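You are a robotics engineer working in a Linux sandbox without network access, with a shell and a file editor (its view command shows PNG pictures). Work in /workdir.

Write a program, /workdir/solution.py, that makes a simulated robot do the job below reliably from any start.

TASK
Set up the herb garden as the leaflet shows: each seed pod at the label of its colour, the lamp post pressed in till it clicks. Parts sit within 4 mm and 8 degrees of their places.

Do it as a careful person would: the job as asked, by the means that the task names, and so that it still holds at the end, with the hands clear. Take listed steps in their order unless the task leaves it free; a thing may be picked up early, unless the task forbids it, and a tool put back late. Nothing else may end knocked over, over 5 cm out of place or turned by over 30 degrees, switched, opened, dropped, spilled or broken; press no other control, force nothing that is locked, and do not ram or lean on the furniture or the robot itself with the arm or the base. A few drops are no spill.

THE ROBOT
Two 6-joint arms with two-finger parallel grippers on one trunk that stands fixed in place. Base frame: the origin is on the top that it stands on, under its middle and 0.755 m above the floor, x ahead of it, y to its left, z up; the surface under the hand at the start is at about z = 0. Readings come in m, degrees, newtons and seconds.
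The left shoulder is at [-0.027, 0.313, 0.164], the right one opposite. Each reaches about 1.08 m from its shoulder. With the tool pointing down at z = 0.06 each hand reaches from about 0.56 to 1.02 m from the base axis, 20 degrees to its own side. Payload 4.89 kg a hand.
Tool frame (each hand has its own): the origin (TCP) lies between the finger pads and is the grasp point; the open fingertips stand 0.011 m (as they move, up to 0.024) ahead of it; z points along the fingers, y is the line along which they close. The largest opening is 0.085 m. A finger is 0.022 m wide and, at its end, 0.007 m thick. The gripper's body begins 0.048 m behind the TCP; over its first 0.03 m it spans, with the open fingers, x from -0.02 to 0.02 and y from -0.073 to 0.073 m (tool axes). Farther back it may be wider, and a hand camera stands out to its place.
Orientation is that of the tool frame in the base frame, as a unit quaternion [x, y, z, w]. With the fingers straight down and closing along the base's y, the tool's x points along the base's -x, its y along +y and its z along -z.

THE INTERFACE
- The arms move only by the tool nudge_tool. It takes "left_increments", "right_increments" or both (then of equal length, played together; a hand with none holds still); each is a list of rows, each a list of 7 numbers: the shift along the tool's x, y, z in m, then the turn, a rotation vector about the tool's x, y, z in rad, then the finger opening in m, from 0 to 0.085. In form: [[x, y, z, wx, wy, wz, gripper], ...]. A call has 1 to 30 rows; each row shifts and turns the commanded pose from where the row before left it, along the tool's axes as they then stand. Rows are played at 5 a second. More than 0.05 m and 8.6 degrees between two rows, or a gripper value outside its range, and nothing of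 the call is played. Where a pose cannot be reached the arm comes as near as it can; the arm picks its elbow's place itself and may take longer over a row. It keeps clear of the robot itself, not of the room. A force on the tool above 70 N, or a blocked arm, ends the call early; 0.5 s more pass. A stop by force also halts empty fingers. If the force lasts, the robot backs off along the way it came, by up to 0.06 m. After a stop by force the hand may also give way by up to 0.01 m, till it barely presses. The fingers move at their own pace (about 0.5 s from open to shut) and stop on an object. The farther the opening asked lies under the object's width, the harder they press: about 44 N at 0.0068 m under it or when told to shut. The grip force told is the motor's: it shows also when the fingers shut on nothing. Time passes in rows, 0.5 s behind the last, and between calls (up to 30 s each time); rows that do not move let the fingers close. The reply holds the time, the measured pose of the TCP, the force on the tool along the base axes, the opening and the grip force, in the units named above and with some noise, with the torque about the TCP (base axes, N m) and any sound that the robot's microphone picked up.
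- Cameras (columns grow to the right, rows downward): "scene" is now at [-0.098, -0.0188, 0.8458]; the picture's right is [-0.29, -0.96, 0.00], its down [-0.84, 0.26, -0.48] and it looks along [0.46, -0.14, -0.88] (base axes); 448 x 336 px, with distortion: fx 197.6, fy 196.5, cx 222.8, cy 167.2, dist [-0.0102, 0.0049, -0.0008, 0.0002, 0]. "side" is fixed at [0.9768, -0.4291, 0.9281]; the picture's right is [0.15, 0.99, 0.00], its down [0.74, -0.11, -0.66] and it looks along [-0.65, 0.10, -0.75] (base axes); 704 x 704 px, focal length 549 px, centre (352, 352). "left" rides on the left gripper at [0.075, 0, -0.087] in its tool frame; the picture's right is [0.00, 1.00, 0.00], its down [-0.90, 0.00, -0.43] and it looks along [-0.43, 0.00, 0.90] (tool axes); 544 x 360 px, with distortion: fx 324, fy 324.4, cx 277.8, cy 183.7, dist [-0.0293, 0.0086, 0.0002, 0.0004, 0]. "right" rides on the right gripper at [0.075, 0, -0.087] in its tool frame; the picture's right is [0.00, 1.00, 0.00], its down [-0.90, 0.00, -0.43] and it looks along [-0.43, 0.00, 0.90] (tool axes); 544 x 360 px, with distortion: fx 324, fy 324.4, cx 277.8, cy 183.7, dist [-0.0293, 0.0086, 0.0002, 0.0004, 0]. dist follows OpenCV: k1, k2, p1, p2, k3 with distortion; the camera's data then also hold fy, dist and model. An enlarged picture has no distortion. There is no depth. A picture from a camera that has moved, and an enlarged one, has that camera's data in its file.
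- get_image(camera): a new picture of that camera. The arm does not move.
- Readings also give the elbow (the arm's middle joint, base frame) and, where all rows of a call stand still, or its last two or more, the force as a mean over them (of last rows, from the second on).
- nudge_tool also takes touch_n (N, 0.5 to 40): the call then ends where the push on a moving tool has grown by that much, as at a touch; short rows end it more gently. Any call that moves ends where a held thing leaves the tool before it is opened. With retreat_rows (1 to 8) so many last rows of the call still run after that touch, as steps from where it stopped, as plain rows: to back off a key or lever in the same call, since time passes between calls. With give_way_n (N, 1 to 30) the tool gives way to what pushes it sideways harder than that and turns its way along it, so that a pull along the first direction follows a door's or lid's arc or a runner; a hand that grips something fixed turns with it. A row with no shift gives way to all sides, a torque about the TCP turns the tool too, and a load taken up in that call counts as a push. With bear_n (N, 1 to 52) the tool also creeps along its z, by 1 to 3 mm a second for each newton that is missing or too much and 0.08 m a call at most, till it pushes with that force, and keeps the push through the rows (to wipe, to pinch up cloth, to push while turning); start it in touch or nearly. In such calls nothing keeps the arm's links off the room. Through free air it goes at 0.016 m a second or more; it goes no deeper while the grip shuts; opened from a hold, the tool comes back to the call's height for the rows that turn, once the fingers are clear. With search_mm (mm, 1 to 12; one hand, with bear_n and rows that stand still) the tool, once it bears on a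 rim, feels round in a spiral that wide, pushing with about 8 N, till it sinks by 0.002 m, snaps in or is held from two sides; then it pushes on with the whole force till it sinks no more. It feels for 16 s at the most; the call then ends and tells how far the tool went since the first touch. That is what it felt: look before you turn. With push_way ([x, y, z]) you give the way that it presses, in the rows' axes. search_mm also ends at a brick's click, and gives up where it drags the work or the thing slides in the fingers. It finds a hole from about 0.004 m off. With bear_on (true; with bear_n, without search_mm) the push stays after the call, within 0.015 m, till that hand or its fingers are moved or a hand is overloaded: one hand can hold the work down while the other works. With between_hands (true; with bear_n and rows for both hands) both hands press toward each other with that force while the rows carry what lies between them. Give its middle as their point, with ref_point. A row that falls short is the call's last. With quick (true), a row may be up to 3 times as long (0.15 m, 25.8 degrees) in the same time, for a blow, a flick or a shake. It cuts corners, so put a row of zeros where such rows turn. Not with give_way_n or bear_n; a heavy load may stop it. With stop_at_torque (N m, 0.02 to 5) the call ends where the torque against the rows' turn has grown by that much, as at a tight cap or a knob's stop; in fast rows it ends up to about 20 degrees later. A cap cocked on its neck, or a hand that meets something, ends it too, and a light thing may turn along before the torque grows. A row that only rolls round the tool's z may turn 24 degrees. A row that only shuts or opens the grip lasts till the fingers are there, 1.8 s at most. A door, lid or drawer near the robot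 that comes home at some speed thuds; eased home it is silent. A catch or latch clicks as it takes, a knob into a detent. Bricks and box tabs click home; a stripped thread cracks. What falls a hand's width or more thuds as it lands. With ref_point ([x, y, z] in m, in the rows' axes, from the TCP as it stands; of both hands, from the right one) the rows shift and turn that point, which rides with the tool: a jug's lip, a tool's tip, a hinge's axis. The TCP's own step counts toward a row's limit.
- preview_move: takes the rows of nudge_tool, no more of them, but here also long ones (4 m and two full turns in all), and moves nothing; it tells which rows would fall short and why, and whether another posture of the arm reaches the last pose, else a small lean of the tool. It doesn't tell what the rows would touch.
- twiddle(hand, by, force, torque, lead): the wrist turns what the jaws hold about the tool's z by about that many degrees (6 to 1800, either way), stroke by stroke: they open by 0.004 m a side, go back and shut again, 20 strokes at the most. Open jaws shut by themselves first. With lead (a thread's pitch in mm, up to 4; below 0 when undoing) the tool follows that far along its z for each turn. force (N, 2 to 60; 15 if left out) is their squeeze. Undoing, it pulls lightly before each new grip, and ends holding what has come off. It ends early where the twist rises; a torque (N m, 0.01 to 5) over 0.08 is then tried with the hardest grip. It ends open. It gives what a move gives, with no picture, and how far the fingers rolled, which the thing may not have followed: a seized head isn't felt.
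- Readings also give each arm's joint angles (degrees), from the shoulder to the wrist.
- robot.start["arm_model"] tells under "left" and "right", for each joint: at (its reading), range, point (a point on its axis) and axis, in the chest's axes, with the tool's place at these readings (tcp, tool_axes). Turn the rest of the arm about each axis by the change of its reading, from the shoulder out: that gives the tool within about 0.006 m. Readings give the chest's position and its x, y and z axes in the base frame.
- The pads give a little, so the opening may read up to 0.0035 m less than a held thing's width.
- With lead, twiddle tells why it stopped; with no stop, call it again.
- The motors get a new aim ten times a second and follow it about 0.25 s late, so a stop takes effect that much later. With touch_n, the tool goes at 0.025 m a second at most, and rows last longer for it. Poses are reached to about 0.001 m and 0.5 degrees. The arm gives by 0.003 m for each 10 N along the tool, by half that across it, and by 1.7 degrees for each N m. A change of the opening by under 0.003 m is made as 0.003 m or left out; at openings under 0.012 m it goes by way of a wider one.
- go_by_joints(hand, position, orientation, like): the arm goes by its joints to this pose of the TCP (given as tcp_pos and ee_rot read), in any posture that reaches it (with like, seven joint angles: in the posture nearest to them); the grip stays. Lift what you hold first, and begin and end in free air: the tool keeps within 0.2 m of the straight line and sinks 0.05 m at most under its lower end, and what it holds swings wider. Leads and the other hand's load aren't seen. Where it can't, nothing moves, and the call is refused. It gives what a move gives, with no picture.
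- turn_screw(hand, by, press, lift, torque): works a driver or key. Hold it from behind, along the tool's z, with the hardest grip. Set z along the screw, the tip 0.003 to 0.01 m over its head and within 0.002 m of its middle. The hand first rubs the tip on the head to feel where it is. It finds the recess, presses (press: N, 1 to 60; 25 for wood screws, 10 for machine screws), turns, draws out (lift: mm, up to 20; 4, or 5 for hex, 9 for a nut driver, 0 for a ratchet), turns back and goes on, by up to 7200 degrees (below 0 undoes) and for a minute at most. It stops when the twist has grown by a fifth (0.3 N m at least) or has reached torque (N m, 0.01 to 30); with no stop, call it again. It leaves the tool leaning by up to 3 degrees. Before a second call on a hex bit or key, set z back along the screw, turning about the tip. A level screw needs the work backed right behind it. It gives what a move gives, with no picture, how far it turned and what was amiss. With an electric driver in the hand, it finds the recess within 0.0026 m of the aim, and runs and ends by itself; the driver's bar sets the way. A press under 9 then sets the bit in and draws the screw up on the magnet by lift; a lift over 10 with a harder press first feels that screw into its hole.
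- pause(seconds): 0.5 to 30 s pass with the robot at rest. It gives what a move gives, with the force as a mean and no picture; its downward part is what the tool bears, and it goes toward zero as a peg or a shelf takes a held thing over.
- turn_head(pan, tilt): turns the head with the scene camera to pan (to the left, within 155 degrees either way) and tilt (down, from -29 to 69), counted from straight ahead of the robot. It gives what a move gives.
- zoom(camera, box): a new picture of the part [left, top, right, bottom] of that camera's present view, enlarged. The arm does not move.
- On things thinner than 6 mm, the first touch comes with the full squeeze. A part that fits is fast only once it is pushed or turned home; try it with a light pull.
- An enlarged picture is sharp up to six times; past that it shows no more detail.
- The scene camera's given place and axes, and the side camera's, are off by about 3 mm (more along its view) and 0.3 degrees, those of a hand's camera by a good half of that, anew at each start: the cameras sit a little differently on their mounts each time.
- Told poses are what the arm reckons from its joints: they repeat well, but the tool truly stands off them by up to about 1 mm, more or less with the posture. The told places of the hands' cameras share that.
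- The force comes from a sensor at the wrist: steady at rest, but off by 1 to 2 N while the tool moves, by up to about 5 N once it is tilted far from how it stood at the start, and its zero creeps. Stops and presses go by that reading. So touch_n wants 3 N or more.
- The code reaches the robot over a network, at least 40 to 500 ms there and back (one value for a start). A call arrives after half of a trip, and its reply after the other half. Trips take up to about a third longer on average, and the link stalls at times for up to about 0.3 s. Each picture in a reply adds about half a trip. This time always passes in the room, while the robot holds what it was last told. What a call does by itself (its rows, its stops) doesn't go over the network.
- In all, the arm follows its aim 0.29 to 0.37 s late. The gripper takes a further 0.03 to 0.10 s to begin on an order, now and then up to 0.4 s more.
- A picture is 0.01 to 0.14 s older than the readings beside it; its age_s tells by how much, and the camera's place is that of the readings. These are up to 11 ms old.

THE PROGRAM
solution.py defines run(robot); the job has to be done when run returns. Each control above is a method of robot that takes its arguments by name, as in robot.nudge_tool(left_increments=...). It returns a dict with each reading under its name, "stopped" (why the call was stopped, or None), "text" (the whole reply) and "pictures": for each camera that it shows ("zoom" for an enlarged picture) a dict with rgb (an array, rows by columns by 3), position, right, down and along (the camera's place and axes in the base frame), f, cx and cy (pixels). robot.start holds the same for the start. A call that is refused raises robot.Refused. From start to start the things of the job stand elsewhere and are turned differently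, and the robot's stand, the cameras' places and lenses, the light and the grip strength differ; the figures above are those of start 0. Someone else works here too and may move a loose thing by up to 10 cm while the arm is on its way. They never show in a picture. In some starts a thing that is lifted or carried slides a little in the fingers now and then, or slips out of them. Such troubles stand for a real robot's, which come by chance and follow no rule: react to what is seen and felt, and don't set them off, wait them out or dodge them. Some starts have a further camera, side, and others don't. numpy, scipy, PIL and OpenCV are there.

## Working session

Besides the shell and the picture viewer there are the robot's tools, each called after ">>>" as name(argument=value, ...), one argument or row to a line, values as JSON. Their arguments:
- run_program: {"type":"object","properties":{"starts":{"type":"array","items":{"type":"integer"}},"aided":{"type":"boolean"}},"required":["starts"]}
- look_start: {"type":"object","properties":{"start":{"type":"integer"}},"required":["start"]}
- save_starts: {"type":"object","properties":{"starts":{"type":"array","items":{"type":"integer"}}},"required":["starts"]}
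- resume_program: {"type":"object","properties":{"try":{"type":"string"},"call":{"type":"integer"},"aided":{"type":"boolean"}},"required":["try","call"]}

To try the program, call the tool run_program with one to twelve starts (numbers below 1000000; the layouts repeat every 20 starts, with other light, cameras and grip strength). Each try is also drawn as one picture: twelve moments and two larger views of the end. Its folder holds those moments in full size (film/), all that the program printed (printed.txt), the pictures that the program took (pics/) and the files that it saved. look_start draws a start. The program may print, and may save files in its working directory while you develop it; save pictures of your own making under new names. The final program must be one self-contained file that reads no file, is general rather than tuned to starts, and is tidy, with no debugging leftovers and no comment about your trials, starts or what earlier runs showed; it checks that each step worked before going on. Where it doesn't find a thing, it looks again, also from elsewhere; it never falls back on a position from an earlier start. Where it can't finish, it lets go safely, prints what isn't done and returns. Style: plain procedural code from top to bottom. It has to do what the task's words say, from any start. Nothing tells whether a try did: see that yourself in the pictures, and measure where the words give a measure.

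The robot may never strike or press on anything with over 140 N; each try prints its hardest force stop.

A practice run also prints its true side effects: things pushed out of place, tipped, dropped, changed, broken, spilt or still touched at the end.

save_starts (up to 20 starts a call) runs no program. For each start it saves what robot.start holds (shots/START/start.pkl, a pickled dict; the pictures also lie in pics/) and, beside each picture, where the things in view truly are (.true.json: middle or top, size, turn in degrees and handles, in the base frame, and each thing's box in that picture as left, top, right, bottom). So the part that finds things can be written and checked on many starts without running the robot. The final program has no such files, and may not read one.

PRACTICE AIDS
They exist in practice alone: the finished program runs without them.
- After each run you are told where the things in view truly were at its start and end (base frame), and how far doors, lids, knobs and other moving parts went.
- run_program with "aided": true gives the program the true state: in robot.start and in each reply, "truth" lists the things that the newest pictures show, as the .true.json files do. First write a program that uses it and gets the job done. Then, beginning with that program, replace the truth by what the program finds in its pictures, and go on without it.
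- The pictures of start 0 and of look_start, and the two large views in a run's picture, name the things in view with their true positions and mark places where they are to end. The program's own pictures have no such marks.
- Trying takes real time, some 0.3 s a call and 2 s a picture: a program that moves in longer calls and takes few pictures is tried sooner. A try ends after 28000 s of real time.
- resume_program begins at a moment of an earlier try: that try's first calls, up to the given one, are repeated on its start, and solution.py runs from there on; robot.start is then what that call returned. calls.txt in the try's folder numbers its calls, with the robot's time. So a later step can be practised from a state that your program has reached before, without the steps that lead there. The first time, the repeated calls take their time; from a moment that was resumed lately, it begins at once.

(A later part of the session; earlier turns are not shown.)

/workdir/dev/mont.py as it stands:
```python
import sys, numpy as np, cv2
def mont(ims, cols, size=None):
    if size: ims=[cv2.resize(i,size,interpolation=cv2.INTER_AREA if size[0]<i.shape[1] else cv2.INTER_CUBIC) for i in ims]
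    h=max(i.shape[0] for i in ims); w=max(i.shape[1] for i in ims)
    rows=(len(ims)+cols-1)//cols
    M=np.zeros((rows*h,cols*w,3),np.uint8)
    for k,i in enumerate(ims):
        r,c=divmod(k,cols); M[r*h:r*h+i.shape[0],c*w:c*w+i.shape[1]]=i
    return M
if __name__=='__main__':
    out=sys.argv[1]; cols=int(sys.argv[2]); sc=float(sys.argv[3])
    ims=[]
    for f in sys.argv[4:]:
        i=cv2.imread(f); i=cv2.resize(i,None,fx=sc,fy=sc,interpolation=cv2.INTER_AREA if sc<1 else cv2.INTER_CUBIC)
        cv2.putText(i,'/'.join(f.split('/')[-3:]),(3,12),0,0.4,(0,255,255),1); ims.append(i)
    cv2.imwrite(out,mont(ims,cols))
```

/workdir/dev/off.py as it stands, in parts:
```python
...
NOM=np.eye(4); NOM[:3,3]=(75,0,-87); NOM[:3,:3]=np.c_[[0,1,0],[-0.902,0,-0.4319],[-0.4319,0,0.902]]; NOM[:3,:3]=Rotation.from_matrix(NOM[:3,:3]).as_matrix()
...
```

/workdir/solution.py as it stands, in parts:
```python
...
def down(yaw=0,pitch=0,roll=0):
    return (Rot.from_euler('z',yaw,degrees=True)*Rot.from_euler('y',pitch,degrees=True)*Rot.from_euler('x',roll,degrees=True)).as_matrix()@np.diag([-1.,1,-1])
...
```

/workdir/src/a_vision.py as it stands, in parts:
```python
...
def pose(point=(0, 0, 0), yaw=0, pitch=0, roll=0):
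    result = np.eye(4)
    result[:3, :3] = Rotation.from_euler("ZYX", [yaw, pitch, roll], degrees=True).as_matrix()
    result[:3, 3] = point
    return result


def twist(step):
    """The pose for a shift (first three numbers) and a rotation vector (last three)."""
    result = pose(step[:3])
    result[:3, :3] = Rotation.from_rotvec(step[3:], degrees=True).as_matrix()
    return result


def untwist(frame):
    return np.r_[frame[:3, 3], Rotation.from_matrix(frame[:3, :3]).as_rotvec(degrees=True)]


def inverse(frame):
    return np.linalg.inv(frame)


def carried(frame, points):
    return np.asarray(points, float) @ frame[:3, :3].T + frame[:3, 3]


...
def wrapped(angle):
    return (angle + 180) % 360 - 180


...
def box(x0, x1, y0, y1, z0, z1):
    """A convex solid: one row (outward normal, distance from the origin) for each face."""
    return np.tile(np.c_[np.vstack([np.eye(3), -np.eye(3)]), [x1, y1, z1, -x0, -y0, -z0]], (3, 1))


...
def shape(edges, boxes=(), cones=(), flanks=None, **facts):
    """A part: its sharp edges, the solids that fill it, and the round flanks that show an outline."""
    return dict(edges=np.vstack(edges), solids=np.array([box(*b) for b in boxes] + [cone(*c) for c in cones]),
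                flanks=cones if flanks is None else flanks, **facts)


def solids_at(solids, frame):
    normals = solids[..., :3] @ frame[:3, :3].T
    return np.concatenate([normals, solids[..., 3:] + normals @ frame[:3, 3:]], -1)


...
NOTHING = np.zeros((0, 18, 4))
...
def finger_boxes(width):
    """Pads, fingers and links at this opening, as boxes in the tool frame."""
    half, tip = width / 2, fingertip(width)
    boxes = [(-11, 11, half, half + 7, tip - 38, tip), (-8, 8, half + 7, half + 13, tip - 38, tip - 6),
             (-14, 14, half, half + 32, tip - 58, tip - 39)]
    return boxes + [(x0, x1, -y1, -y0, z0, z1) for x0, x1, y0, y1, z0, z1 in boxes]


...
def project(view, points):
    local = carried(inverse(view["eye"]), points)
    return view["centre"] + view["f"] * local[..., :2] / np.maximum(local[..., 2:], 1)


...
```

```bash
cd /workdir; cat > src/b_motion.py <<'E'


# ---------------------------------------------------------------- arms and cameras

SIDES = {"left": 1, "right": -1}
WRIST_BACK, WRIST_ASIDE = 242, 134
WIDE = 85
NOMINAL_CAMERA = pose((75, 0, -87)) @ pose(pitch=-25.59) @ pose(yaw=90)
state = {}


def begin(robot):
    start = robot.start
    state.update(robot=robot, reading=start, lens=start["pictures"], mount={hand: np.eye(4) for hand in SIDES},
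                 opening={hand: WIDE for hand in SIDES}, loose=[], placed={}, stands=[])
    state["aim"] = {hand: measured(hand) for hand in SIDES}
    state["base"] = {hand: 1000 * np.add(start["arm_model"][hand]["point"][0], start["chest position"])[:2]
                     for hand in SIDES}


def measured(hand):
    result = pose(1000 * np.array(state["reading"][hand + "_tcp_pos"]))
    result[:3, :3] = Rotation.from_quat(state["reading"][hand + "_ee_rot"]).as_matrix()
    return result


def width_of(hand):
    return 1000 * state["reading"][hand + "_width"]


def tool(point, yaw=0, lean=0):
    """A hand that points down. With a lean it tips about its closing line, the wrist away from the camera."""
    return pose(point, yaw, lean) @ np.diag([-1.0, 1, -1, 1])


def from_base(hand, frame):
    return carried(frame, (0, 0, -WRIST_BACK))[:2] - state["base"][hand]


def arm_bearing(hand, frame):
    x, y = from_base(hand, frame)
    return np.degrees(np.arctan2(y, x) + SIDES[hand] * np.arcsin(min(1, WRIST_ASIDE / np.hypot(x, y))))


def wrist_turn(hand, frame):
    """How far the last joint stands from the middle of its range."""
    return wrapped(np.degrees(np.arctan2(-frame[0, 1], frame[1, 1])) - arm_bearing(hand, frame))


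def rows_through(hand, targets, opening, stride, turn=8.0, rest=1):
    """Rows that lead through the targets, turning the way that the last joint allows."""
    rows, here = [], state["aim"][hand]
    for target in targets:
        spin = (wrist_turn(hand, target) + arm_bearing(hand, target)
                - wrist_turn(hand, here) - arm_bearing(hand, here))
        shift = target[:3, 3] - here[:3, 3]
        tip = np.r_[0, 0, 0, untwist(inverse(pose(yaw=spin) @ here) @ target)[3:]]
        count = int(max(np.linalg.norm(shift) / stride, (abs(spin) + np.linalg.norm(tip)) / turn)) + 1
        first = here
        for share in np.arange(1, count + 1) / count:
            onward = pose(yaw=share * spin) @ first @ twist(share * tip)
            onward[:3, 3] = first[:3, 3] + share * shift
            step = untwist(inverse(here) @ onward)
            rows.append([*(step[:3] / 1000).tolist(), *np.radians(step[3:]).tolist(), opening / 1000])
            here = onward
        rows += [[0.0] * 6 + [opening / 1000]] * rest
    return rows


def play(hand, rows, **options):
    """Play rows. Returns whether they all ran without a stop."""
    for first in range(0, len(rows), 30):
        state["reading"] = state["robot"].nudge_tool(**{hand + "_increments": rows[first:first + 30]}, **options)
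        if state["reading"]["stopped"] or "out of reach" in state["reading"]["text"]:
            state["aim"][hand] = measured(hand)
            return False
    return True


def move(hand, *targets, opening=None, stride=40, **options):
    """Move through the targets, by so many mm a row. Returns whether the hand got there."""
    if opening is not None:
        state["opening"][hand] = opening
    rows = rows_through(hand, targets, state["opening"][hand], stride)
    state["aim"][hand] = targets[-1]
    return play(hand, rows, **options)


def set_fingers(hand, opening):
    state["opening"][hand] = opening
    play(hand, [[0.0] * 6 + [opening / 1000]] * 3)


def reachable(hand, targets):
    rows = rows_through(hand, targets, state["opening"][hand], 250, turn=60, rest=0)
    try:
        return "every row is in reach" in state["robot"].preview_move(**{hand + "_increments": rows})["text"]
    except state["robot"].Refused:
        return False


def camera_of(hand):
    return measured(hand) @ NOMINAL_CAMERA @ state["mount"][hand]


def look(hand, points=None, margin=25):
    """A view from the hand's camera: all of it, or enlarged round the given points."""
    lens = state["lens"][hand]
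    size = np.array(lens["rgb"].shape[1::-1], float)
    middle, half = size / 2, size / 2
    if points is not None:
        pixels = project(dict(eye=camera_of(hand), f=lens["f"], centre=np.array([lens["cx"], lens["cy"]])), points)
        low, high = pixels.min(0) - margin, pixels.max(0) + margin
        half = size / 2 * np.clip(((high - low) / size).max(), 0.2, 1)
        middle = np.clip((low + high) / 2, half, size - half)
    window = [int(round(value)) for value in (*(middle - half), *(middle + half))]
    shot = state["robot"].zoom(camera=hand, box=window)["pictures"]["zoom"]
    fingers = solids_at(np.array([box(*b) for b in finger_boxes(width_of(hand))]), measured(hand))
    return make_view(shot, state["mount"][hand], fingers)


def viewing(point, distance, yaw, lean=25.59):
    """The hand's pose at which its camera looks at the point from that far. By default it looks straight down."""
    camera = tool((0, 0, 0), yaw, lean) @ NOMINAL_CAMERA
    return tool(np.array(point) - distance * camera[:3, 2] - camera[:3, 3], yaw, lean)
E
cat > dev/debug.py <<'E'


# ---- debug hooks (dev only)
import pickle, time
np.set_printoptions(precision=2, suppress=True, linewidth=200)
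LOG = []; VIEWS = []
_make_view, _fit, _play, _run = make_view, fit, play, run
def make_view(shot, mount, fingers):
    v = _make_view(shot, mount, fingers); v['id'] = len(VIEWS)
    VIEWS.append(dict(mount=mount, fingers=fingers, told=v['told'], f=shot['f'], cx=shot['cx'], reading={k: x for k, x in state['reading'].items() if k not in ('pictures', 'text', 'arm_model')}))
    return v
def fit(view, kind, frame, spread, reach=2.0, others=NOTHING, pivot=None):
    r = _fit(view, kind, frame, spread, reach, others, pivot)
    LOG.append(dict(view=view['id'], kind=kind, guess=frame, result=r[0], q=r[1], others=others, spread=spread, reach=reach, pivot=pivot))
    return r
def play(hand, rows, **options):
    ok = _play(hand, rows, **options); r = state['reading']
    extra = [l for l in r['text'].split('\n') if not l.startswith(('left_', 'right_', 'chest', 'head pan', 'time_s', 'left joints', 'right joints', 'truth'))]
    if extra: print('    [%s t=%.0f]' % (hand, r['time_s']), np.array(r[hand + '_tcp_pos']) * 1000, r[hand + '_wrist_force'], ' | '.join(extra).replace("; the commanded pose now lies on the row's line, as far along as the tool got", '').replace('the force on the tool changed by as much as was asked', 'TOUCH')[:330])
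    return ok
def dbg(*a): print('  .', *[np.round(x, 2) if isinstance(x, (float, np.ndarray, np.floating)) else x for x in a], '(v%d)' % (len(VIEWS) - 1))
def run(robot):
    try: _run(robot)
    finally:
        pickle.dump((VIEWS, LOG), open('log.pkl', 'wb'))
        print('END cpu', round(time.process_time()), 'views', len(VIEWS))
E
cat > build.sh <<'E'
#!/bin/bash
# ./build.sh [task file] [debug]  ; lines ending in '# dbg' are dropped from the clean build
cd /workdir
T=${1:-src/c_task.py}
if [ "$2" = clean ]; then cat src/a_vision.py src/b_motion.py $T | grep -v '# dbg$' > solution.py
else cat src/a_vision.py src/b_motion.py $T dev/debug.py > solution.py; fi
python3 -m py_compile solution.py
E
chmod +x build.sh; cat > dev/survey_task.py <<'E'

def run(robot):
    begin(robot)
    move('right', tool((200,-920,330)))
    move('left', viewing((375,150,0),450,90)); look('left')
    move('left', viewing((330,-140,0),450,0)); look('left')
    move('left', tool((330,560,350)))
    move('right', tool((400,-650,330)), viewing((390,-465,0),430,0)); look('right')
    move('right', viewing((330,-140,0),450,0)); look('right')
E
./build.sh dev/survey_task.py; python3 -c "
import sys; sys.path.insert(0,'dev')
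from off import *
exec(open('src/b_motion.py').read()); print(NOMINAL_CAMERA-NOM)"
```

```text
[[ 0.  0. -0.  0.]
 [-0.  0.  0.  0.]
 [ 0. -0. -0.  0.]
 [ 0.  0.  0.  0.]]
```

>>> run_program(
  starts=[1,3,6,9,10,11,12,15,17,19],
)

```text
start 1: the program ran to its end; ended at 25 s after 10 calls; force stops 0; side effects: none; picture: runs/007_start1/film.png
truly, at the start (base frame, m): herb garden tank middle [0.287, -0.16, 0.038], turned 33.0 degrees; water circulator middle [0.25, 0.067, 0.025], turned 0.0 degrees; planting deck middle [0.375, 0.231, 0.019], turned -180.0 degrees; water gauge middle [0.315, 0.067, 0.039], turned -90.0 degrees; net basket middle [0.247, -0.38, 0.03], turned -90.0 degrees; sprouting dome middle [0.247, -0.55, 0.024], turned -90.0 degrees; net basket middle [0.311, -0.359, 0.03], turned -118.0 degrees; sprouting dome middle [0.311, -0.55, 0.024], turned -90.0 degrees; net basket middle [0.375, -0.38, 0.03], turned -90.0 degrees; sprouting dome middle [0.375, -0.55, 0.024], turned -90.0 degrees; net basket middle [0.439, -0.38, 0.03], turned -90.0 degrees; sprouting dome middle [0.439, -0.55, 0.024], turned -90.0 degrees; net basket middle [0.503, -0.38, 0.03], turned -90.0 degrees; sprouting dome middle [0.503, -0.55, 0.024], turned -90.0 degrees; green seed pod middle [0.439, -0.465, 0.034], turned -90.0 degrees; yellow seed pod middle [0.247, -0.465, 0.034], turned -90.0 degrees
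truly, at the end (base frame, m): herb garden tank middle [0.287, -0.16, 0.038], turned 33.0 degrees; water circulator middle [0.25, 0.067, 0.025], turned 0.0 degrees; planting deck middle [0.375, 0.231, 0.019], turned -180.0 degrees; water gauge middle [0.315, 0.067, 0.039], turned -90.0 degrees; net basket middle [0.247, -0.38, 0.03], turned -90.0 degrees; sprouting dome middle [0.247, -0.55, 0.024], turned -90.0 degrees; net basket middle [0.311, -0.359, 0.03], turned -118.0 degrees; sprouting dome middle [0.311, -0.55, 0.024], turned -90.0 degrees; net basket middle [0.375, -0.38, 0.03], turned -90.0 degrees; sprouting dome middle [0.375, -0.55, 0.024], turned -90.0 degrees; net basket middle [0.439, -0.38, 0.03], turned -90.0 degrees; sprouting dome middle [0.439, -0.55, 0.024], turned -90.0 degrees; net basket middle [0.503, -0.38, 0.03], turned -90.0 degrees; sprouting dome middle [0.503, -0.55, 0.024], turned -90.0 degrees; green seed pod middle [0.439, -0.465, 0.034], turned -90.0 degrees; yellow seed pod middle [0.247, -0.465, 0.034], turned -90.0 degrees
END cpu 0 views 4

start 3: the program ran to its end; ended at 22 s after 10 calls; force stops 0; side effects: none; picture: runs/007_start3/film.png
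truly, at the start (base frame, m): herb garden tank middle [0.33, -0.142, 0.038], turned -88.0 degrees; water circulator middle [0.244, 0.079, 0.025], turned 3.0 degrees; planting deck middle [0.36, 0.25, 0.019], turned -177.0 degrees; water gauge middle [0.353, 0.059, 0.039], turned 104.0 degrees; net basket middle [0.247, -0.38, 0.03], turned -90.0 degrees; sprouting dome middle [0.247, -0.55, 0.024], turned -90.0 degrees; net basket middle [0.313, -0.411, 0.03], turned 73.0 degrees; sprouting dome middle [0.311, -0.55, 0.024], turned -90.0 degrees; net basket middle [0.375, -0.38, 0.03], turned -90.0 degrees; sprouting dome middle [0.375, -0.55, 0.024], turned -90.0 degrees; net basket middle [0.439, -0.38, 0.03], turned -90.0 degrees; sprouting dome middle [0.439, -0.55, 0.024], turned -90.0 degrees; net basket middle [0.503, -0.38, 0.03], turned -90.0 degrees; sprouting dome middle [0.503, -0.55, 0.024], turned -90.0 degrees; green seed pod middle [0.439, -0.465, 0.034], turned -90.0 degrees; yellow seed pod middle [0.247, -0.465, 0.034], turned -90.0 degrees
truly, at the end (base frame, m): herb garden tank middle [0.33, -0.142, 0.038], turned -88.0 degrees; water circulator middle [0.244, 0.079, 0.025], turned 3.0 degrees; planting deck middle [0.36, 0.25, 0.019], turned -177.0 degrees; water gauge middle [0.353, 0.059, 0.039], turned 104.0 degrees; net basket middle [0.247, -0.38, 0.03], turned -90.0 degrees; sprouting dome middle [0.247, -0.55, 0.024], turned -90.0 degrees; net basket middle [0.313, -0.411, 0.03], turned 73.0 degrees; sprouting dome middle [0.311, -0.55, 0.024], turned -90.0 degrees; net basket middle [0.375, -0.38, 0.03], turned -90.0 degrees; sprouting dome middle [0.375, -0.55, 0.024], turned -90.0 degrees; net basket middle [0.439, -0.38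, 0.03], turned -90.0 degrees; sprouting dome middle [0.439, -0.55, 0.024], turned -90.0 degrees; net basket middle [0.503, -0.38, 0.03], turned -90.0 degrees; sprouting dome middle [0.503, -0.55, 0.024], turned -90.0 degrees; green seed pod middle [0.439, -0.465, 0.034], turned -90.0 degrees; yellow seed pod middle [0.247, -0.465, 0.034], turned -90.0 degrees
END cpu 0 views 4

start 6: the program ran to its end; ended at 21 s after 10 calls; force stops 0; side effects: none; picture: runs/007_start6/film.png
truly, at the start (base frame, m): herb garden tank middle [0.362, -0.15, 0.038], turned 8.0 degrees; water circulator middle [0.25, 0.067, 0.025], turned 0.0 degrees; planting deck middle [0.375, 0.231, 0.019], turned -180.0 degrees; water gauge middle [0.318, 0.041, 0.039], turned 136.0 degrees; net basket middle [0.247, -0.38, 0.03], turned -90.0 degrees; sprouting dome middle [0.247, -0.55, 0.024], turned -90.0 degrees; net basket middle [0.311, -0.38, 0.03], turned -90.0 degrees; sprouting dome middle [0.311, -0.55, 0.024], turned -90.0 degrees; net basket middle [0.375, -0.38, 0.03], turned -90.0 degrees; sprouting dome middle [0.375, -0.55, 0.024], turned -90.0 degrees; net basket middle [0.439, -0.38, 0.03], turned -90.0 degrees; sprouting dome middle [0.439, -0.55, 0.024], turned -90.0 degrees; net basket middle [0.503, -0.38, 0.03], turned -90.0 degrees; sprouting dome middle [0.503, -0.55, 0.024], turned -90.0 degrees; green seed pod middle [0.439, -0.465, 0.034], turned -90.0 degrees; yellow seed pod middle [0.247, -0.465, 0.034], turned -90.0 degrees
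truly, at the end (base frame, m): herb garden tank middle [0.362, -0.15, 0.038], turned 8.0 degrees; water circulator middle [0.25, 0.067, 0.025], turned 0.0 degrees; planting deck middle [0.375, 0.231, 0.019], turned -180.0 degrees; water gauge middle [0.318, 0.041, 0.039], turned 136.0 degrees; net basket middle [0.247, -0.38, 0.03], turned -90.0 degrees; sprouting dome middle [0.247, -0.55, 0.024], turned -90.0 degrees; net basket middle [0.311, -0.38, 0.03], turned -90.0 degrees; sprouting dome middle [0.311, -0.55, 0.024], turned -90.0 degrees; net basket middle [0.375, -0.38, 0.03], turned -90.0 degrees; sprouting dome middle [0.375, -0.55, 0.024], turned -90.0 degrees; net basket middle [0.439, -0.38, 0.03], turned -90.0 degrees; sprouting dome middle [0.439, -0.55, 0.024], turned -90.0 degrees; net basket middle [0.503, -0.38, 0.03], turned -90.0 degrees; sprouting dome middle [0.503, -0.55, 0.024], turned -90.0 degrees; green seed pod middle [0.439, -0.465, 0.034], turned -90.0 degrees; yellow seed pod middle [0.247, -0.465, 0.034], turned -90.0 degrees
END cpu 0 views 4

start 9: the program ran to its end; ended at 23 s after 10 calls; force stops 0; side effects: none; picture: runs/007_start9/film.png
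truly, at the start (base frame, m): herb garden tank middle [0.354, -0.118, 0.038], turned -175.0 degrees; water circulator middle [0.25, 0.067, 0.025], turned 0.0 degrees; planting deck middle [0.375, 0.231, 0.019], turned -180.0 degrees; water gauge middle [0.352, 0.052, 0.039], turned 105.0 degrees; net basket middle [0.247, -0.38, 0.03], turned -90.0 degrees; sprouting dome middle [0.247, -0.55, 0.024], turned -90.0 degrees; net basket middle [0.346, -0.4, 0.03], turned -147.0 degrees; sprouting dome middle [0.311, -0.55, 0.024], turned -90.0 degrees; net basket middle [0.334, -0.311, 0.024], turned -127.0 degrees; sprouting dome middle [0.375, -0.55, 0.024], turned -90.0 degrees; net basket middle [0.439, -0.38, 0.03], turned -90.0 degrees; sprouting dome middle [0.439, -0.55, 0.024], turned -90.0 degrees; net basket middle [0.503, -0.38, 0.03], turned -90.0 degrees; sprouting dome middle [0.503, -0.55, 0.024], turned -90.0 degrees; green seed pod middle [0.439, -0.465, 0.034], turned -90.0 degrees; yellow seed pod middle [0.247, -0.465, 0.034], turned -90.0 degrees
truly, at the end (base frame, m): herb garden tank middle [0.354, -0.118, 0.038], turned -175.0 degrees; water circulator middle [0.25, 0.067, 0.025], turned 0.0 degrees; planting deck middle [0.375, 0.231, 0.019], turned -180.0 degrees; water gauge middle [0.352, 0.052, 0.039], turned 105.0 degrees; net basket middle [0.247, -0.38, 0.03], turned -90.0 degrees; sprouting dome middle [0.247, -0.55, 0.024], turned -90.0 degrees; net basket middle [0.346, -0.4, 0.03], turned -147.0 degrees; sprouting dome middle [0.311, -0.55, 0.024], turned -90.0 degrees; net basket middle [0.334, -0.311, 0.024], turned -127.0 degrees; sprouting dome middle [0.375, -0.55, 0.024], turned -90.0 degrees; net basket middle [0.439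, -0.38, 0.03], turned -90.0 degrees; sprouting dome middle [0.439, -0.55, 0.024], turned -90.0 degrees; net basket middle [0.503, -0.38, 0.03], turned -90.0 degrees; sprouting dome middle [0.503, -0.55, 0.024], turned -90.0 degrees; green seed pod middle [0.439, -0.465, 0.034], turned -90.0 degrees; yellow seed pod middle [0.247, -0.465, 0.034], turned -90.0 degrees
END cpu 0 views 4

start 10: the program ran to its end; ended at 22 s after 10 calls; force stops 0; side effects: none; picture: runs/007_start10/film.png
truly, at the start (base frame, m): herb garden tank middle [0.305, -0.148, 0.038], turned -153.0 degrees; water circulator middle [0.25, 0.067, 0.025], turned 0.0 degrees; planting deck middle [0.375, 0.231, 0.019], turned -180.0 degrees; water gauge middle [0.315, 0.067, 0.039], turned -90.0 degrees; net basket middle [0.247, -0.38, 0.03], turned -90.0 degrees; sprouting dome middle [0.247, -0.55, 0.024], turned -90.0 degrees; net basket middle [0.311, -0.38, 0.03], turned -90.0 degrees; sprouting dome middle [0.311, -0.55, 0.024], turned -90.0 degrees; net basket middle [0.375, -0.38, 0.03], turned -90.0 degrees; sprouting dome middle [0.375, -0.55, 0.024], turned -90.0 degrees; net basket middle [0.439, -0.38, 0.03], turned -90.0 degrees; sprouting dome middle [0.439, -0.55, 0.024], turned -90.0 degrees; net basket middle [0.503, -0.38, 0.03], turned -90.0 degrees; sprouting dome middle [0.503, -0.55, 0.024], turned -90.0 degrees; green seed pod middle [0.439, -0.465, 0.034], turned -90.0 degrees; yellow seed pod middle [0.247, -0.465, 0.034], turned -90.0 degrees
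truly, at the end (base frame, m): herb garden tank middle [0.305, -0.148, 0.038], turned -153.0 degrees; water circulator middle [0.25, 0.067, 0.025], turned 0.0 degrees; planting deck middle [0.375, 0.231, 0.019], turned -180.0 degrees; water gauge middle [0.315, 0.067, 0.039], turned -90.0 degrees; net basket middle [0.247, -0.38, 0.03], turned -90.0 degrees; sprouting dome middle [0.247, -0.55, 0.024], turned -90.0 degrees; net basket middle [0.311, -0.38, 0.03], turned -90.0 degrees; sprouting dome middle [0.311, -0.55, 0.024], turned -90.0 degrees; net basket middle [0.375, -0.38, 0.03], turned -90.0 degrees; sprouting dome middle [0.375, -0.55, 0.024], turned -90.0 degrees; net basket middle [0.439, -0.38, 0.03], turned -90.0 degrees; sprouting dome middle [0.439, -0.55, 0.024], turned -90.0 degrees; net basket middle [0.503, -0.38, 0.03], turned -90.0 degrees; sprouting dome middle [0.503, -0.55, 0.024], turned -90.0 degrees; green seed pod middle [0.439, -0.465, 0.034], turned -90.0 degrees; yellow seed pod middle [0.247, -0.465, 0.034], turned -90.0 degrees
END cpu 0 views 4

start 11: the program ran to its end; ended at 22 s after 10 calls; force stops 0; side effects: none; picture: runs/007_start11/film.png
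truly, at the start (base frame, m): herb garden tank middle [0.329, -0.134, 0.038], turned 27.0 degrees; water circulator middle [0.236, 0.086, 0.025], turned -2.0 degrees; planting deck middle [0.367, 0.245, 0.019], turned 178.0 degrees; water gauge middle [0.356, 0.064, 0.039], turned 154.0 degrees; net basket middle [0.247, -0.38, 0.03], turned -90.0 degrees; sprouting dome middle [0.247, -0.55, 0.024], turned -90.0 degrees; net basket middle [0.311, -0.38, 0.03], turned -90.0 degrees; sprouting dome middle [0.311, -0.55, 0.024], turned -90.0 degrees; net basket middle [0.375, -0.38, 0.03], turned -90.0 degrees; sprouting dome middle [0.375, -0.55, 0.024], turned -90.0 degrees; net basket middle [0.439, -0.38, 0.03], turned -90.0 degrees; sprouting dome middle [0.439, -0.55, 0.024], turned -90.0 degrees; net basket middle [0.503, -0.38, 0.03], turned -90.0 degrees; sprouting dome middle [0.503, -0.55, 0.024], turned -90.0 degrees; green seed pod middle [0.439, -0.465, 0.034], turned -90.0 degrees; yellow seed pod middle [0.247, -0.465, 0.034], turned -90.0 degrees
truly, at the end (base frame, m): herb garden tank middle [0.329, -0.134, 0.038], turned 27.0 degrees; water circulator middle [0.236, 0.086, 0.025], turned -2.0 degrees; planting deck middle [0.367, 0.245, 0.019], turned 178.0 degrees; water gauge middle [0.356, 0.064, 0.039], turned 154.0 degrees; net basket middle [0.247, -0.38, 0.03], turned -90.0 degrees; sprouting dome middle [0.247, -0.55, 0.024], turned -90.0 degrees; net basket middle [0.311, -0.38, 0.03], turned -90.0 degrees; sprouting dome middle [0.311, -0.55, 0.024], turned -90.0 degrees; net basket middle [0.375, -0.38, 0.03], turned -90.0 degrees; sprouting dome middle [0.375, -0.55, 0.024], turned -90.0 degrees; net basket middle [0.439, -0.38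, 0.03], turned -90.0 degrees; sprouting dome middle [0.439, -0.55, 0.024], turned -90.0 degrees; net basket middle [0.503, -0.38, 0.03], turned -90.0 degrees; sprouting dome middle [0.503, -0.55, 0.024], turned -90.0 degrees; green seed pod middle [0.439, -0.465, 0.034], turned -90.0 degrees; yellow seed pod middle [0.247, -0.465, 0.034], turned -90.0 degrees
END cpu 0 views 4

start 12: the program ran to its end; ended at 20 s after 10 calls; force stops 0; side effects: none; picture: runs/007_start12/film.png
truly, at the start (base frame, m): herb garden tank middle [0.295, -0.129, 0.038], turned 162.0 degrees; water circulator middle [0.25, 0.067, 0.025], turned 0.0 degrees; planting deck middle [0.375, 0.231, 0.019], turned -180.0 degrees; water gauge middle [0.315, 0.067, 0.039], turned -90.0 degrees; net basket middle [0.247, -0.38, 0.03], turned -90.0 degrees; sprouting dome middle [0.247, -0.55, 0.024], turned -90.0 degrees; net basket middle [0.311, -0.38, 0.03], turned -90.0 degrees; sprouting dome middle [0.311, -0.55, 0.024], turned -90.0 degrees; net basket middle [0.375, -0.38, 0.03], turned -90.0 degrees; sprouting dome middle [0.375, -0.55, 0.024], turned -90.0 degrees; net basket middle [0.439, -0.38, 0.03], turned -90.0 degrees; sprouting dome middle [0.439, -0.55, 0.024], turned -90.0 degrees; net basket middle [0.503, -0.38, 0.03], turned -90.0 degrees; sprouting dome middle [0.503, -0.55, 0.024], turned -90.0 degrees; green seed pod middle [0.439, -0.465, 0.034], turned -90.0 degrees; yellow seed pod middle [0.247, -0.465, 0.034], turned -90.0 degrees
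truly, at the end (base frame, m): herb garden tank middle [0.295, -0.129, 0.038], turned 162.0 degrees; water circulator middle [0.25, 0.067, 0.025], turned 0.0 degrees; planting deck middle [0.375, 0.231, 0.019], turned -180.0 degrees; water gauge middle [0.315, 0.067, 0.039], turned -90.0 degrees; net basket middle [0.247, -0.38, 0.03], turned -90.0 degrees; sprouting dome middle [0.247, -0.55, 0.024], turned -90.0 degrees; net basket middle [0.311, -0.38, 0.03], turned -90.0 degrees; sprouting dome middle [0.311, -0.55, 0.024], turned -90.0 degrees; net basket middle [0.375, -0.38, 0.03], turned -90.0 degrees; sprouting dome middle [0.375, -0.55, 0.024], turned -90.0 degrees; net basket middle [0.439, -0.38, 0.03], turned -90.0 degrees; sprouting dome middle [0.439, -0.55, 0.024], turned -90.0 degrees; net basket middle [0.503, -0.38, 0.03], turned -90.0 degrees; sprouting dome middle [0.503, -0.55, 0.024], turned -90.0 degrees; green seed pod middle [0.439, -0.465, 0.034], turned -90.0 degrees; yellow seed pod middle [0.247, -0.465, 0.034], turned -90.0 degrees
END cpu 1 views 4

start 15: the program ran to its end; ended at 20 s after 10 calls; force stops 0; side effects: none; picture: runs/007_start15/film.png
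truly, at the start (base frame, m): herb garden tank middle [0.293, -0.138, 0.038], turned -149.0 degrees; water circulator middle [0.2, 0.067, 0.025], turned 0.0 degrees; planting deck middle [0.325, 0.231, 0.019], turned -180.0 degrees; water gauge middle [0.265, 0.067, 0.039], turned -90.0 degrees; net basket middle [0.197, -0.38, 0.03], turned -90.0 degrees; sprouting dome middle [0.197, -0.55, 0.024], turned -90.0 degrees; net basket middle [0.251, -0.394, 0.03], turned 87.0 degrees; sprouting dome middle [0.261, -0.55, 0.024], turned -90.0 degrees; net basket middle [0.325, -0.38, 0.03], turned -90.0 degrees; sprouting dome middle [0.325, -0.55, 0.024], turned -90.0 degrees; net basket middle [0.389, -0.38, 0.03], turned -90.0 degrees; sprouting dome middle [0.389, -0.55, 0.024], turned -90.0 degrees; net basket middle [0.453, -0.38, 0.03], turned -90.0 degrees; sprouting dome middle [0.453, -0.55, 0.024], turned -90.0 degrees; green seed pod middle [0.389, -0.465, 0.034], turned -90.0 degrees; yellow seed pod middle [0.197, -0.465, 0.034], turned -90.0 degrees
truly, at the end (base frame, m): herb garden tank middle [0.293, -0.138, 0.038], turned -149.0 degrees; water circulator middle [0.2, 0.067, 0.025], turned 0.0 degrees; planting deck middle [0.325, 0.231, 0.019], turned -180.0 degrees; water gauge middle [0.265, 0.067, 0.039], turned -90.0 degrees; net basket middle [0.197, -0.38, 0.03], turned -90.0 degrees; sprouting dome middle [0.197, -0.55, 0.024], turned -90.0 degrees; net basket middle [0.251, -0.394, 0.03], turned 87.0 degrees; sprouting dome middle [0.261, -0.55, 0.024], turned -90.0 degrees; net basket middle [0.325, -0.38, 0.03], turned -90.0 degrees; sprouting dome middle [0.325, -0.55, 0.024], turned -90.0 degrees; net basket middle [0.389, -0.38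, 0.03], turned -90.0 degrees; sprouting dome middle [0.389, -0.55, 0.024], turned -90.0 degrees; net basket middle [0.453, -0.38, 0.03], turned -90.0 degrees; sprouting dome middle [0.453, -0.55, 0.024], turned -90.0 degrees; green seed pod middle [0.389, -0.465, 0.034], turned -90.0 degrees; yellow seed pod middle [0.197, -0.465, 0.034], turned -90.0 degrees
END cpu 0 views 4

start 17: the program ran to its end; ended at 22 s after 10 calls; force stops 0; side effects: none; picture: runs/007_start17/film.png
truly, at the start (base frame, m): herb garden tank middle [0.353, -0.179, 0.038], turned -159.0 degrees; water circulator middle [0.238, 0.073, 0.025], turned -2.0 degrees; planting deck middle [0.368, 0.233, 0.019], turned 178.0 degrees; water gauge middle [0.316, 0.047, 0.039], turned -62.0 degrees; net basket middle [0.247, -0.38, 0.03], turned -90.0 degrees; sprouting dome middle [0.247, -0.55, 0.024], turned -90.0 degrees; net basket middle [0.311, -0.38, 0.03], turned -90.0 degrees; sprouting dome middle [0.311, -0.55, 0.024], turned -90.0 degrees; net basket middle [0.375, -0.38, 0.03], turned -90.0 degrees; sprouting dome middle [0.375, -0.55, 0.024], turned -90.0 degrees; net basket middle [0.439, -0.38, 0.03], turned -90.0 degrees; sprouting dome middle [0.439, -0.55, 0.024], turned -90.0 degrees; net basket middle [0.503, -0.38, 0.03], turned -90.0 degrees; sprouting dome middle [0.503, -0.55, 0.024], turned -90.0 degrees; green seed pod middle [0.439, -0.465, 0.034], turned -90.0 degrees; yellow seed pod middle [0.247, -0.465, 0.034], turned -90.0 degrees
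truly, at the end (base frame, m): herb garden tank middle [0.353, -0.179, 0.038], turned -159.0 degrees; water circulator middle [0.238, 0.073, 0.025], turned -2.0 degrees; planting deck middle [0.368, 0.233, 0.019], turned 178.0 degrees; water gauge middle [0.316, 0.047, 0.039], turned -62.0 degrees; net basket middle [0.247, -0.38, 0.03], turned -90.0 degrees; sprouting dome middle [0.247, -0.55, 0.024], turned -90.0 degrees; net basket middle [0.311, -0.38, 0.03], turned -90.0 degrees; sprouting dome middle [0.311, -0.55, 0.024], turned -90.0 degrees; net basket middle [0.375, -0.38, 0.03], turned -90.0 degrees; sprouting dome middle [0.375, -0.55, 0.024], turned -90.0 degrees; net basket middle [0.439, -0.38, 0.03], turned -90.0 degrees; sprouting dome middle [0.439, -0.55, 0.024], turned -90.0 degrees; net basket middle [0.503, -0.38, 0.03], turned -90.0 degrees; sprouting dome middle [0.503, -0.55, 0.024], turned -90.0 degrees; green seed pod middle [0.439, -0.465, 0.034], turned -90.0 degrees; yellow seed pod middle [0.247, -0.465, 0.034], turned -90.0 degrees
END cpu 0 views 4

start 19: the program ran to its end; ended at 20 s after 10 calls; force stops 0; side effects: none; picture: runs/007_start19/film.png
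truly, at the start (base frame, m): herb garden tank middle [0.31, -0.13, 0.038], turned -90.0 degrees; water circulator middle [0.245, 0.087, 0.025], turned 1.0 degrees; planting deck middle [0.369, 0.252, 0.019], turned -179.0 degrees; water gauge middle [0.344, 0.067, 0.039], turned 9.0 degrees; net basket middle [0.244, -0.374, 0.03], turned -90.0 degrees; sprouting dome middle [0.245, -0.544, 0.024], turned -90.0 degrees; net basket middle [0.308, -0.373, 0.03], turned -90.0 degrees; sprouting dome middle [0.309, -0.543, 0.024], turned -90.0 degrees; net basket middle [0.372, -0.373, 0.03], turned -90.0 degrees; sprouting dome middle [0.373, -0.543, 0.024], turned -90.0 degrees; net basket middle [0.436, -0.372, 0.03], turned -90.0 degrees; sprouting dome middle [0.437, -0.542, 0.024], turned -90.0 degrees; net basket middle [0.5, -0.372, 0.03], turned -90.0 degrees; sprouting dome middle [0.501, -0.542, 0.024], turned -90.0 degrees; green seed pod middle [0.436, -0.457, 0.034], turned -90.0 degrees; yellow seed pod middle [0.244, -0.459, 0.034], turned -90.0 degrees
truly, at the end (base frame, m): herb garden tank middle [0.31, -0.13, 0.038], turned -90.0 degrees; water circulator middle [0.245, 0.087, 0.025], turned 1.0 degrees; planting deck middle [0.369, 0.252, 0.019], turned -179.0 degrees; water gauge middle [0.344, 0.067, 0.039], turned 9.0 degrees; net basket middle [0.244, -0.374, 0.03], turned -90.0 degrees; sprouting dome middle [0.245, -0.544, 0.024], turned -90.0 degrees; net basket middle [0.308, -0.373, 0.03], turned -90.0 degrees; sprouting dome middle [0.309, -0.543, 0.024], turned -90.0 degrees; net basket middle [0.372, -0.373, 0.03], turned -90.0 degrees; sprouting dome middle [0.373, -0.543, 0.024], turned -90.0 degrees; net basket middle [0.436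, -0.372, 0.03], turned -90.0 degrees; sprouting dome middle [0.437, -0.542, 0.024], turned -90.0 degrees; net basket middle [0.5, -0.372, 0.03], turned -90.0 degrees; sprouting dome middle [0.501, -0.542, 0.024], turned -90.0 degrees; green seed pod middle [0.436, -0.457, 0.034], turned -90.0 degrees; yellow seed pod middle [0.244, -0.459, 0.034], turned -90.0 degrees
END cpu 0 views 4
```

```bash
cd /workdir && cat build.sh && ls -R src dev | head -50
```

```text
#!/bin/bash
# ./build.sh [task file] [debug]  ; lines ending in '# dbg' are dropped from the clean build
cd /workdir
T=${1:-src/c_task.py}
if [ "$2" = clean ]; then cat src/a_vision.py src/b_motion.py $T | grep -v '# dbg$' > solution.py
else cat src/a_vision.py src/b_motion.py $T dev/debug.py > solution.py; fi
python3 -m py_compile solution.py
dev:
debug.py
e1.py
lib0.py
m1.py
m2.py
m3.py
m4.py
m5.py
mont.py
off.py
survey_task.py
t1.py
v0.py

src:
a_vision.py
b_motion.py
```

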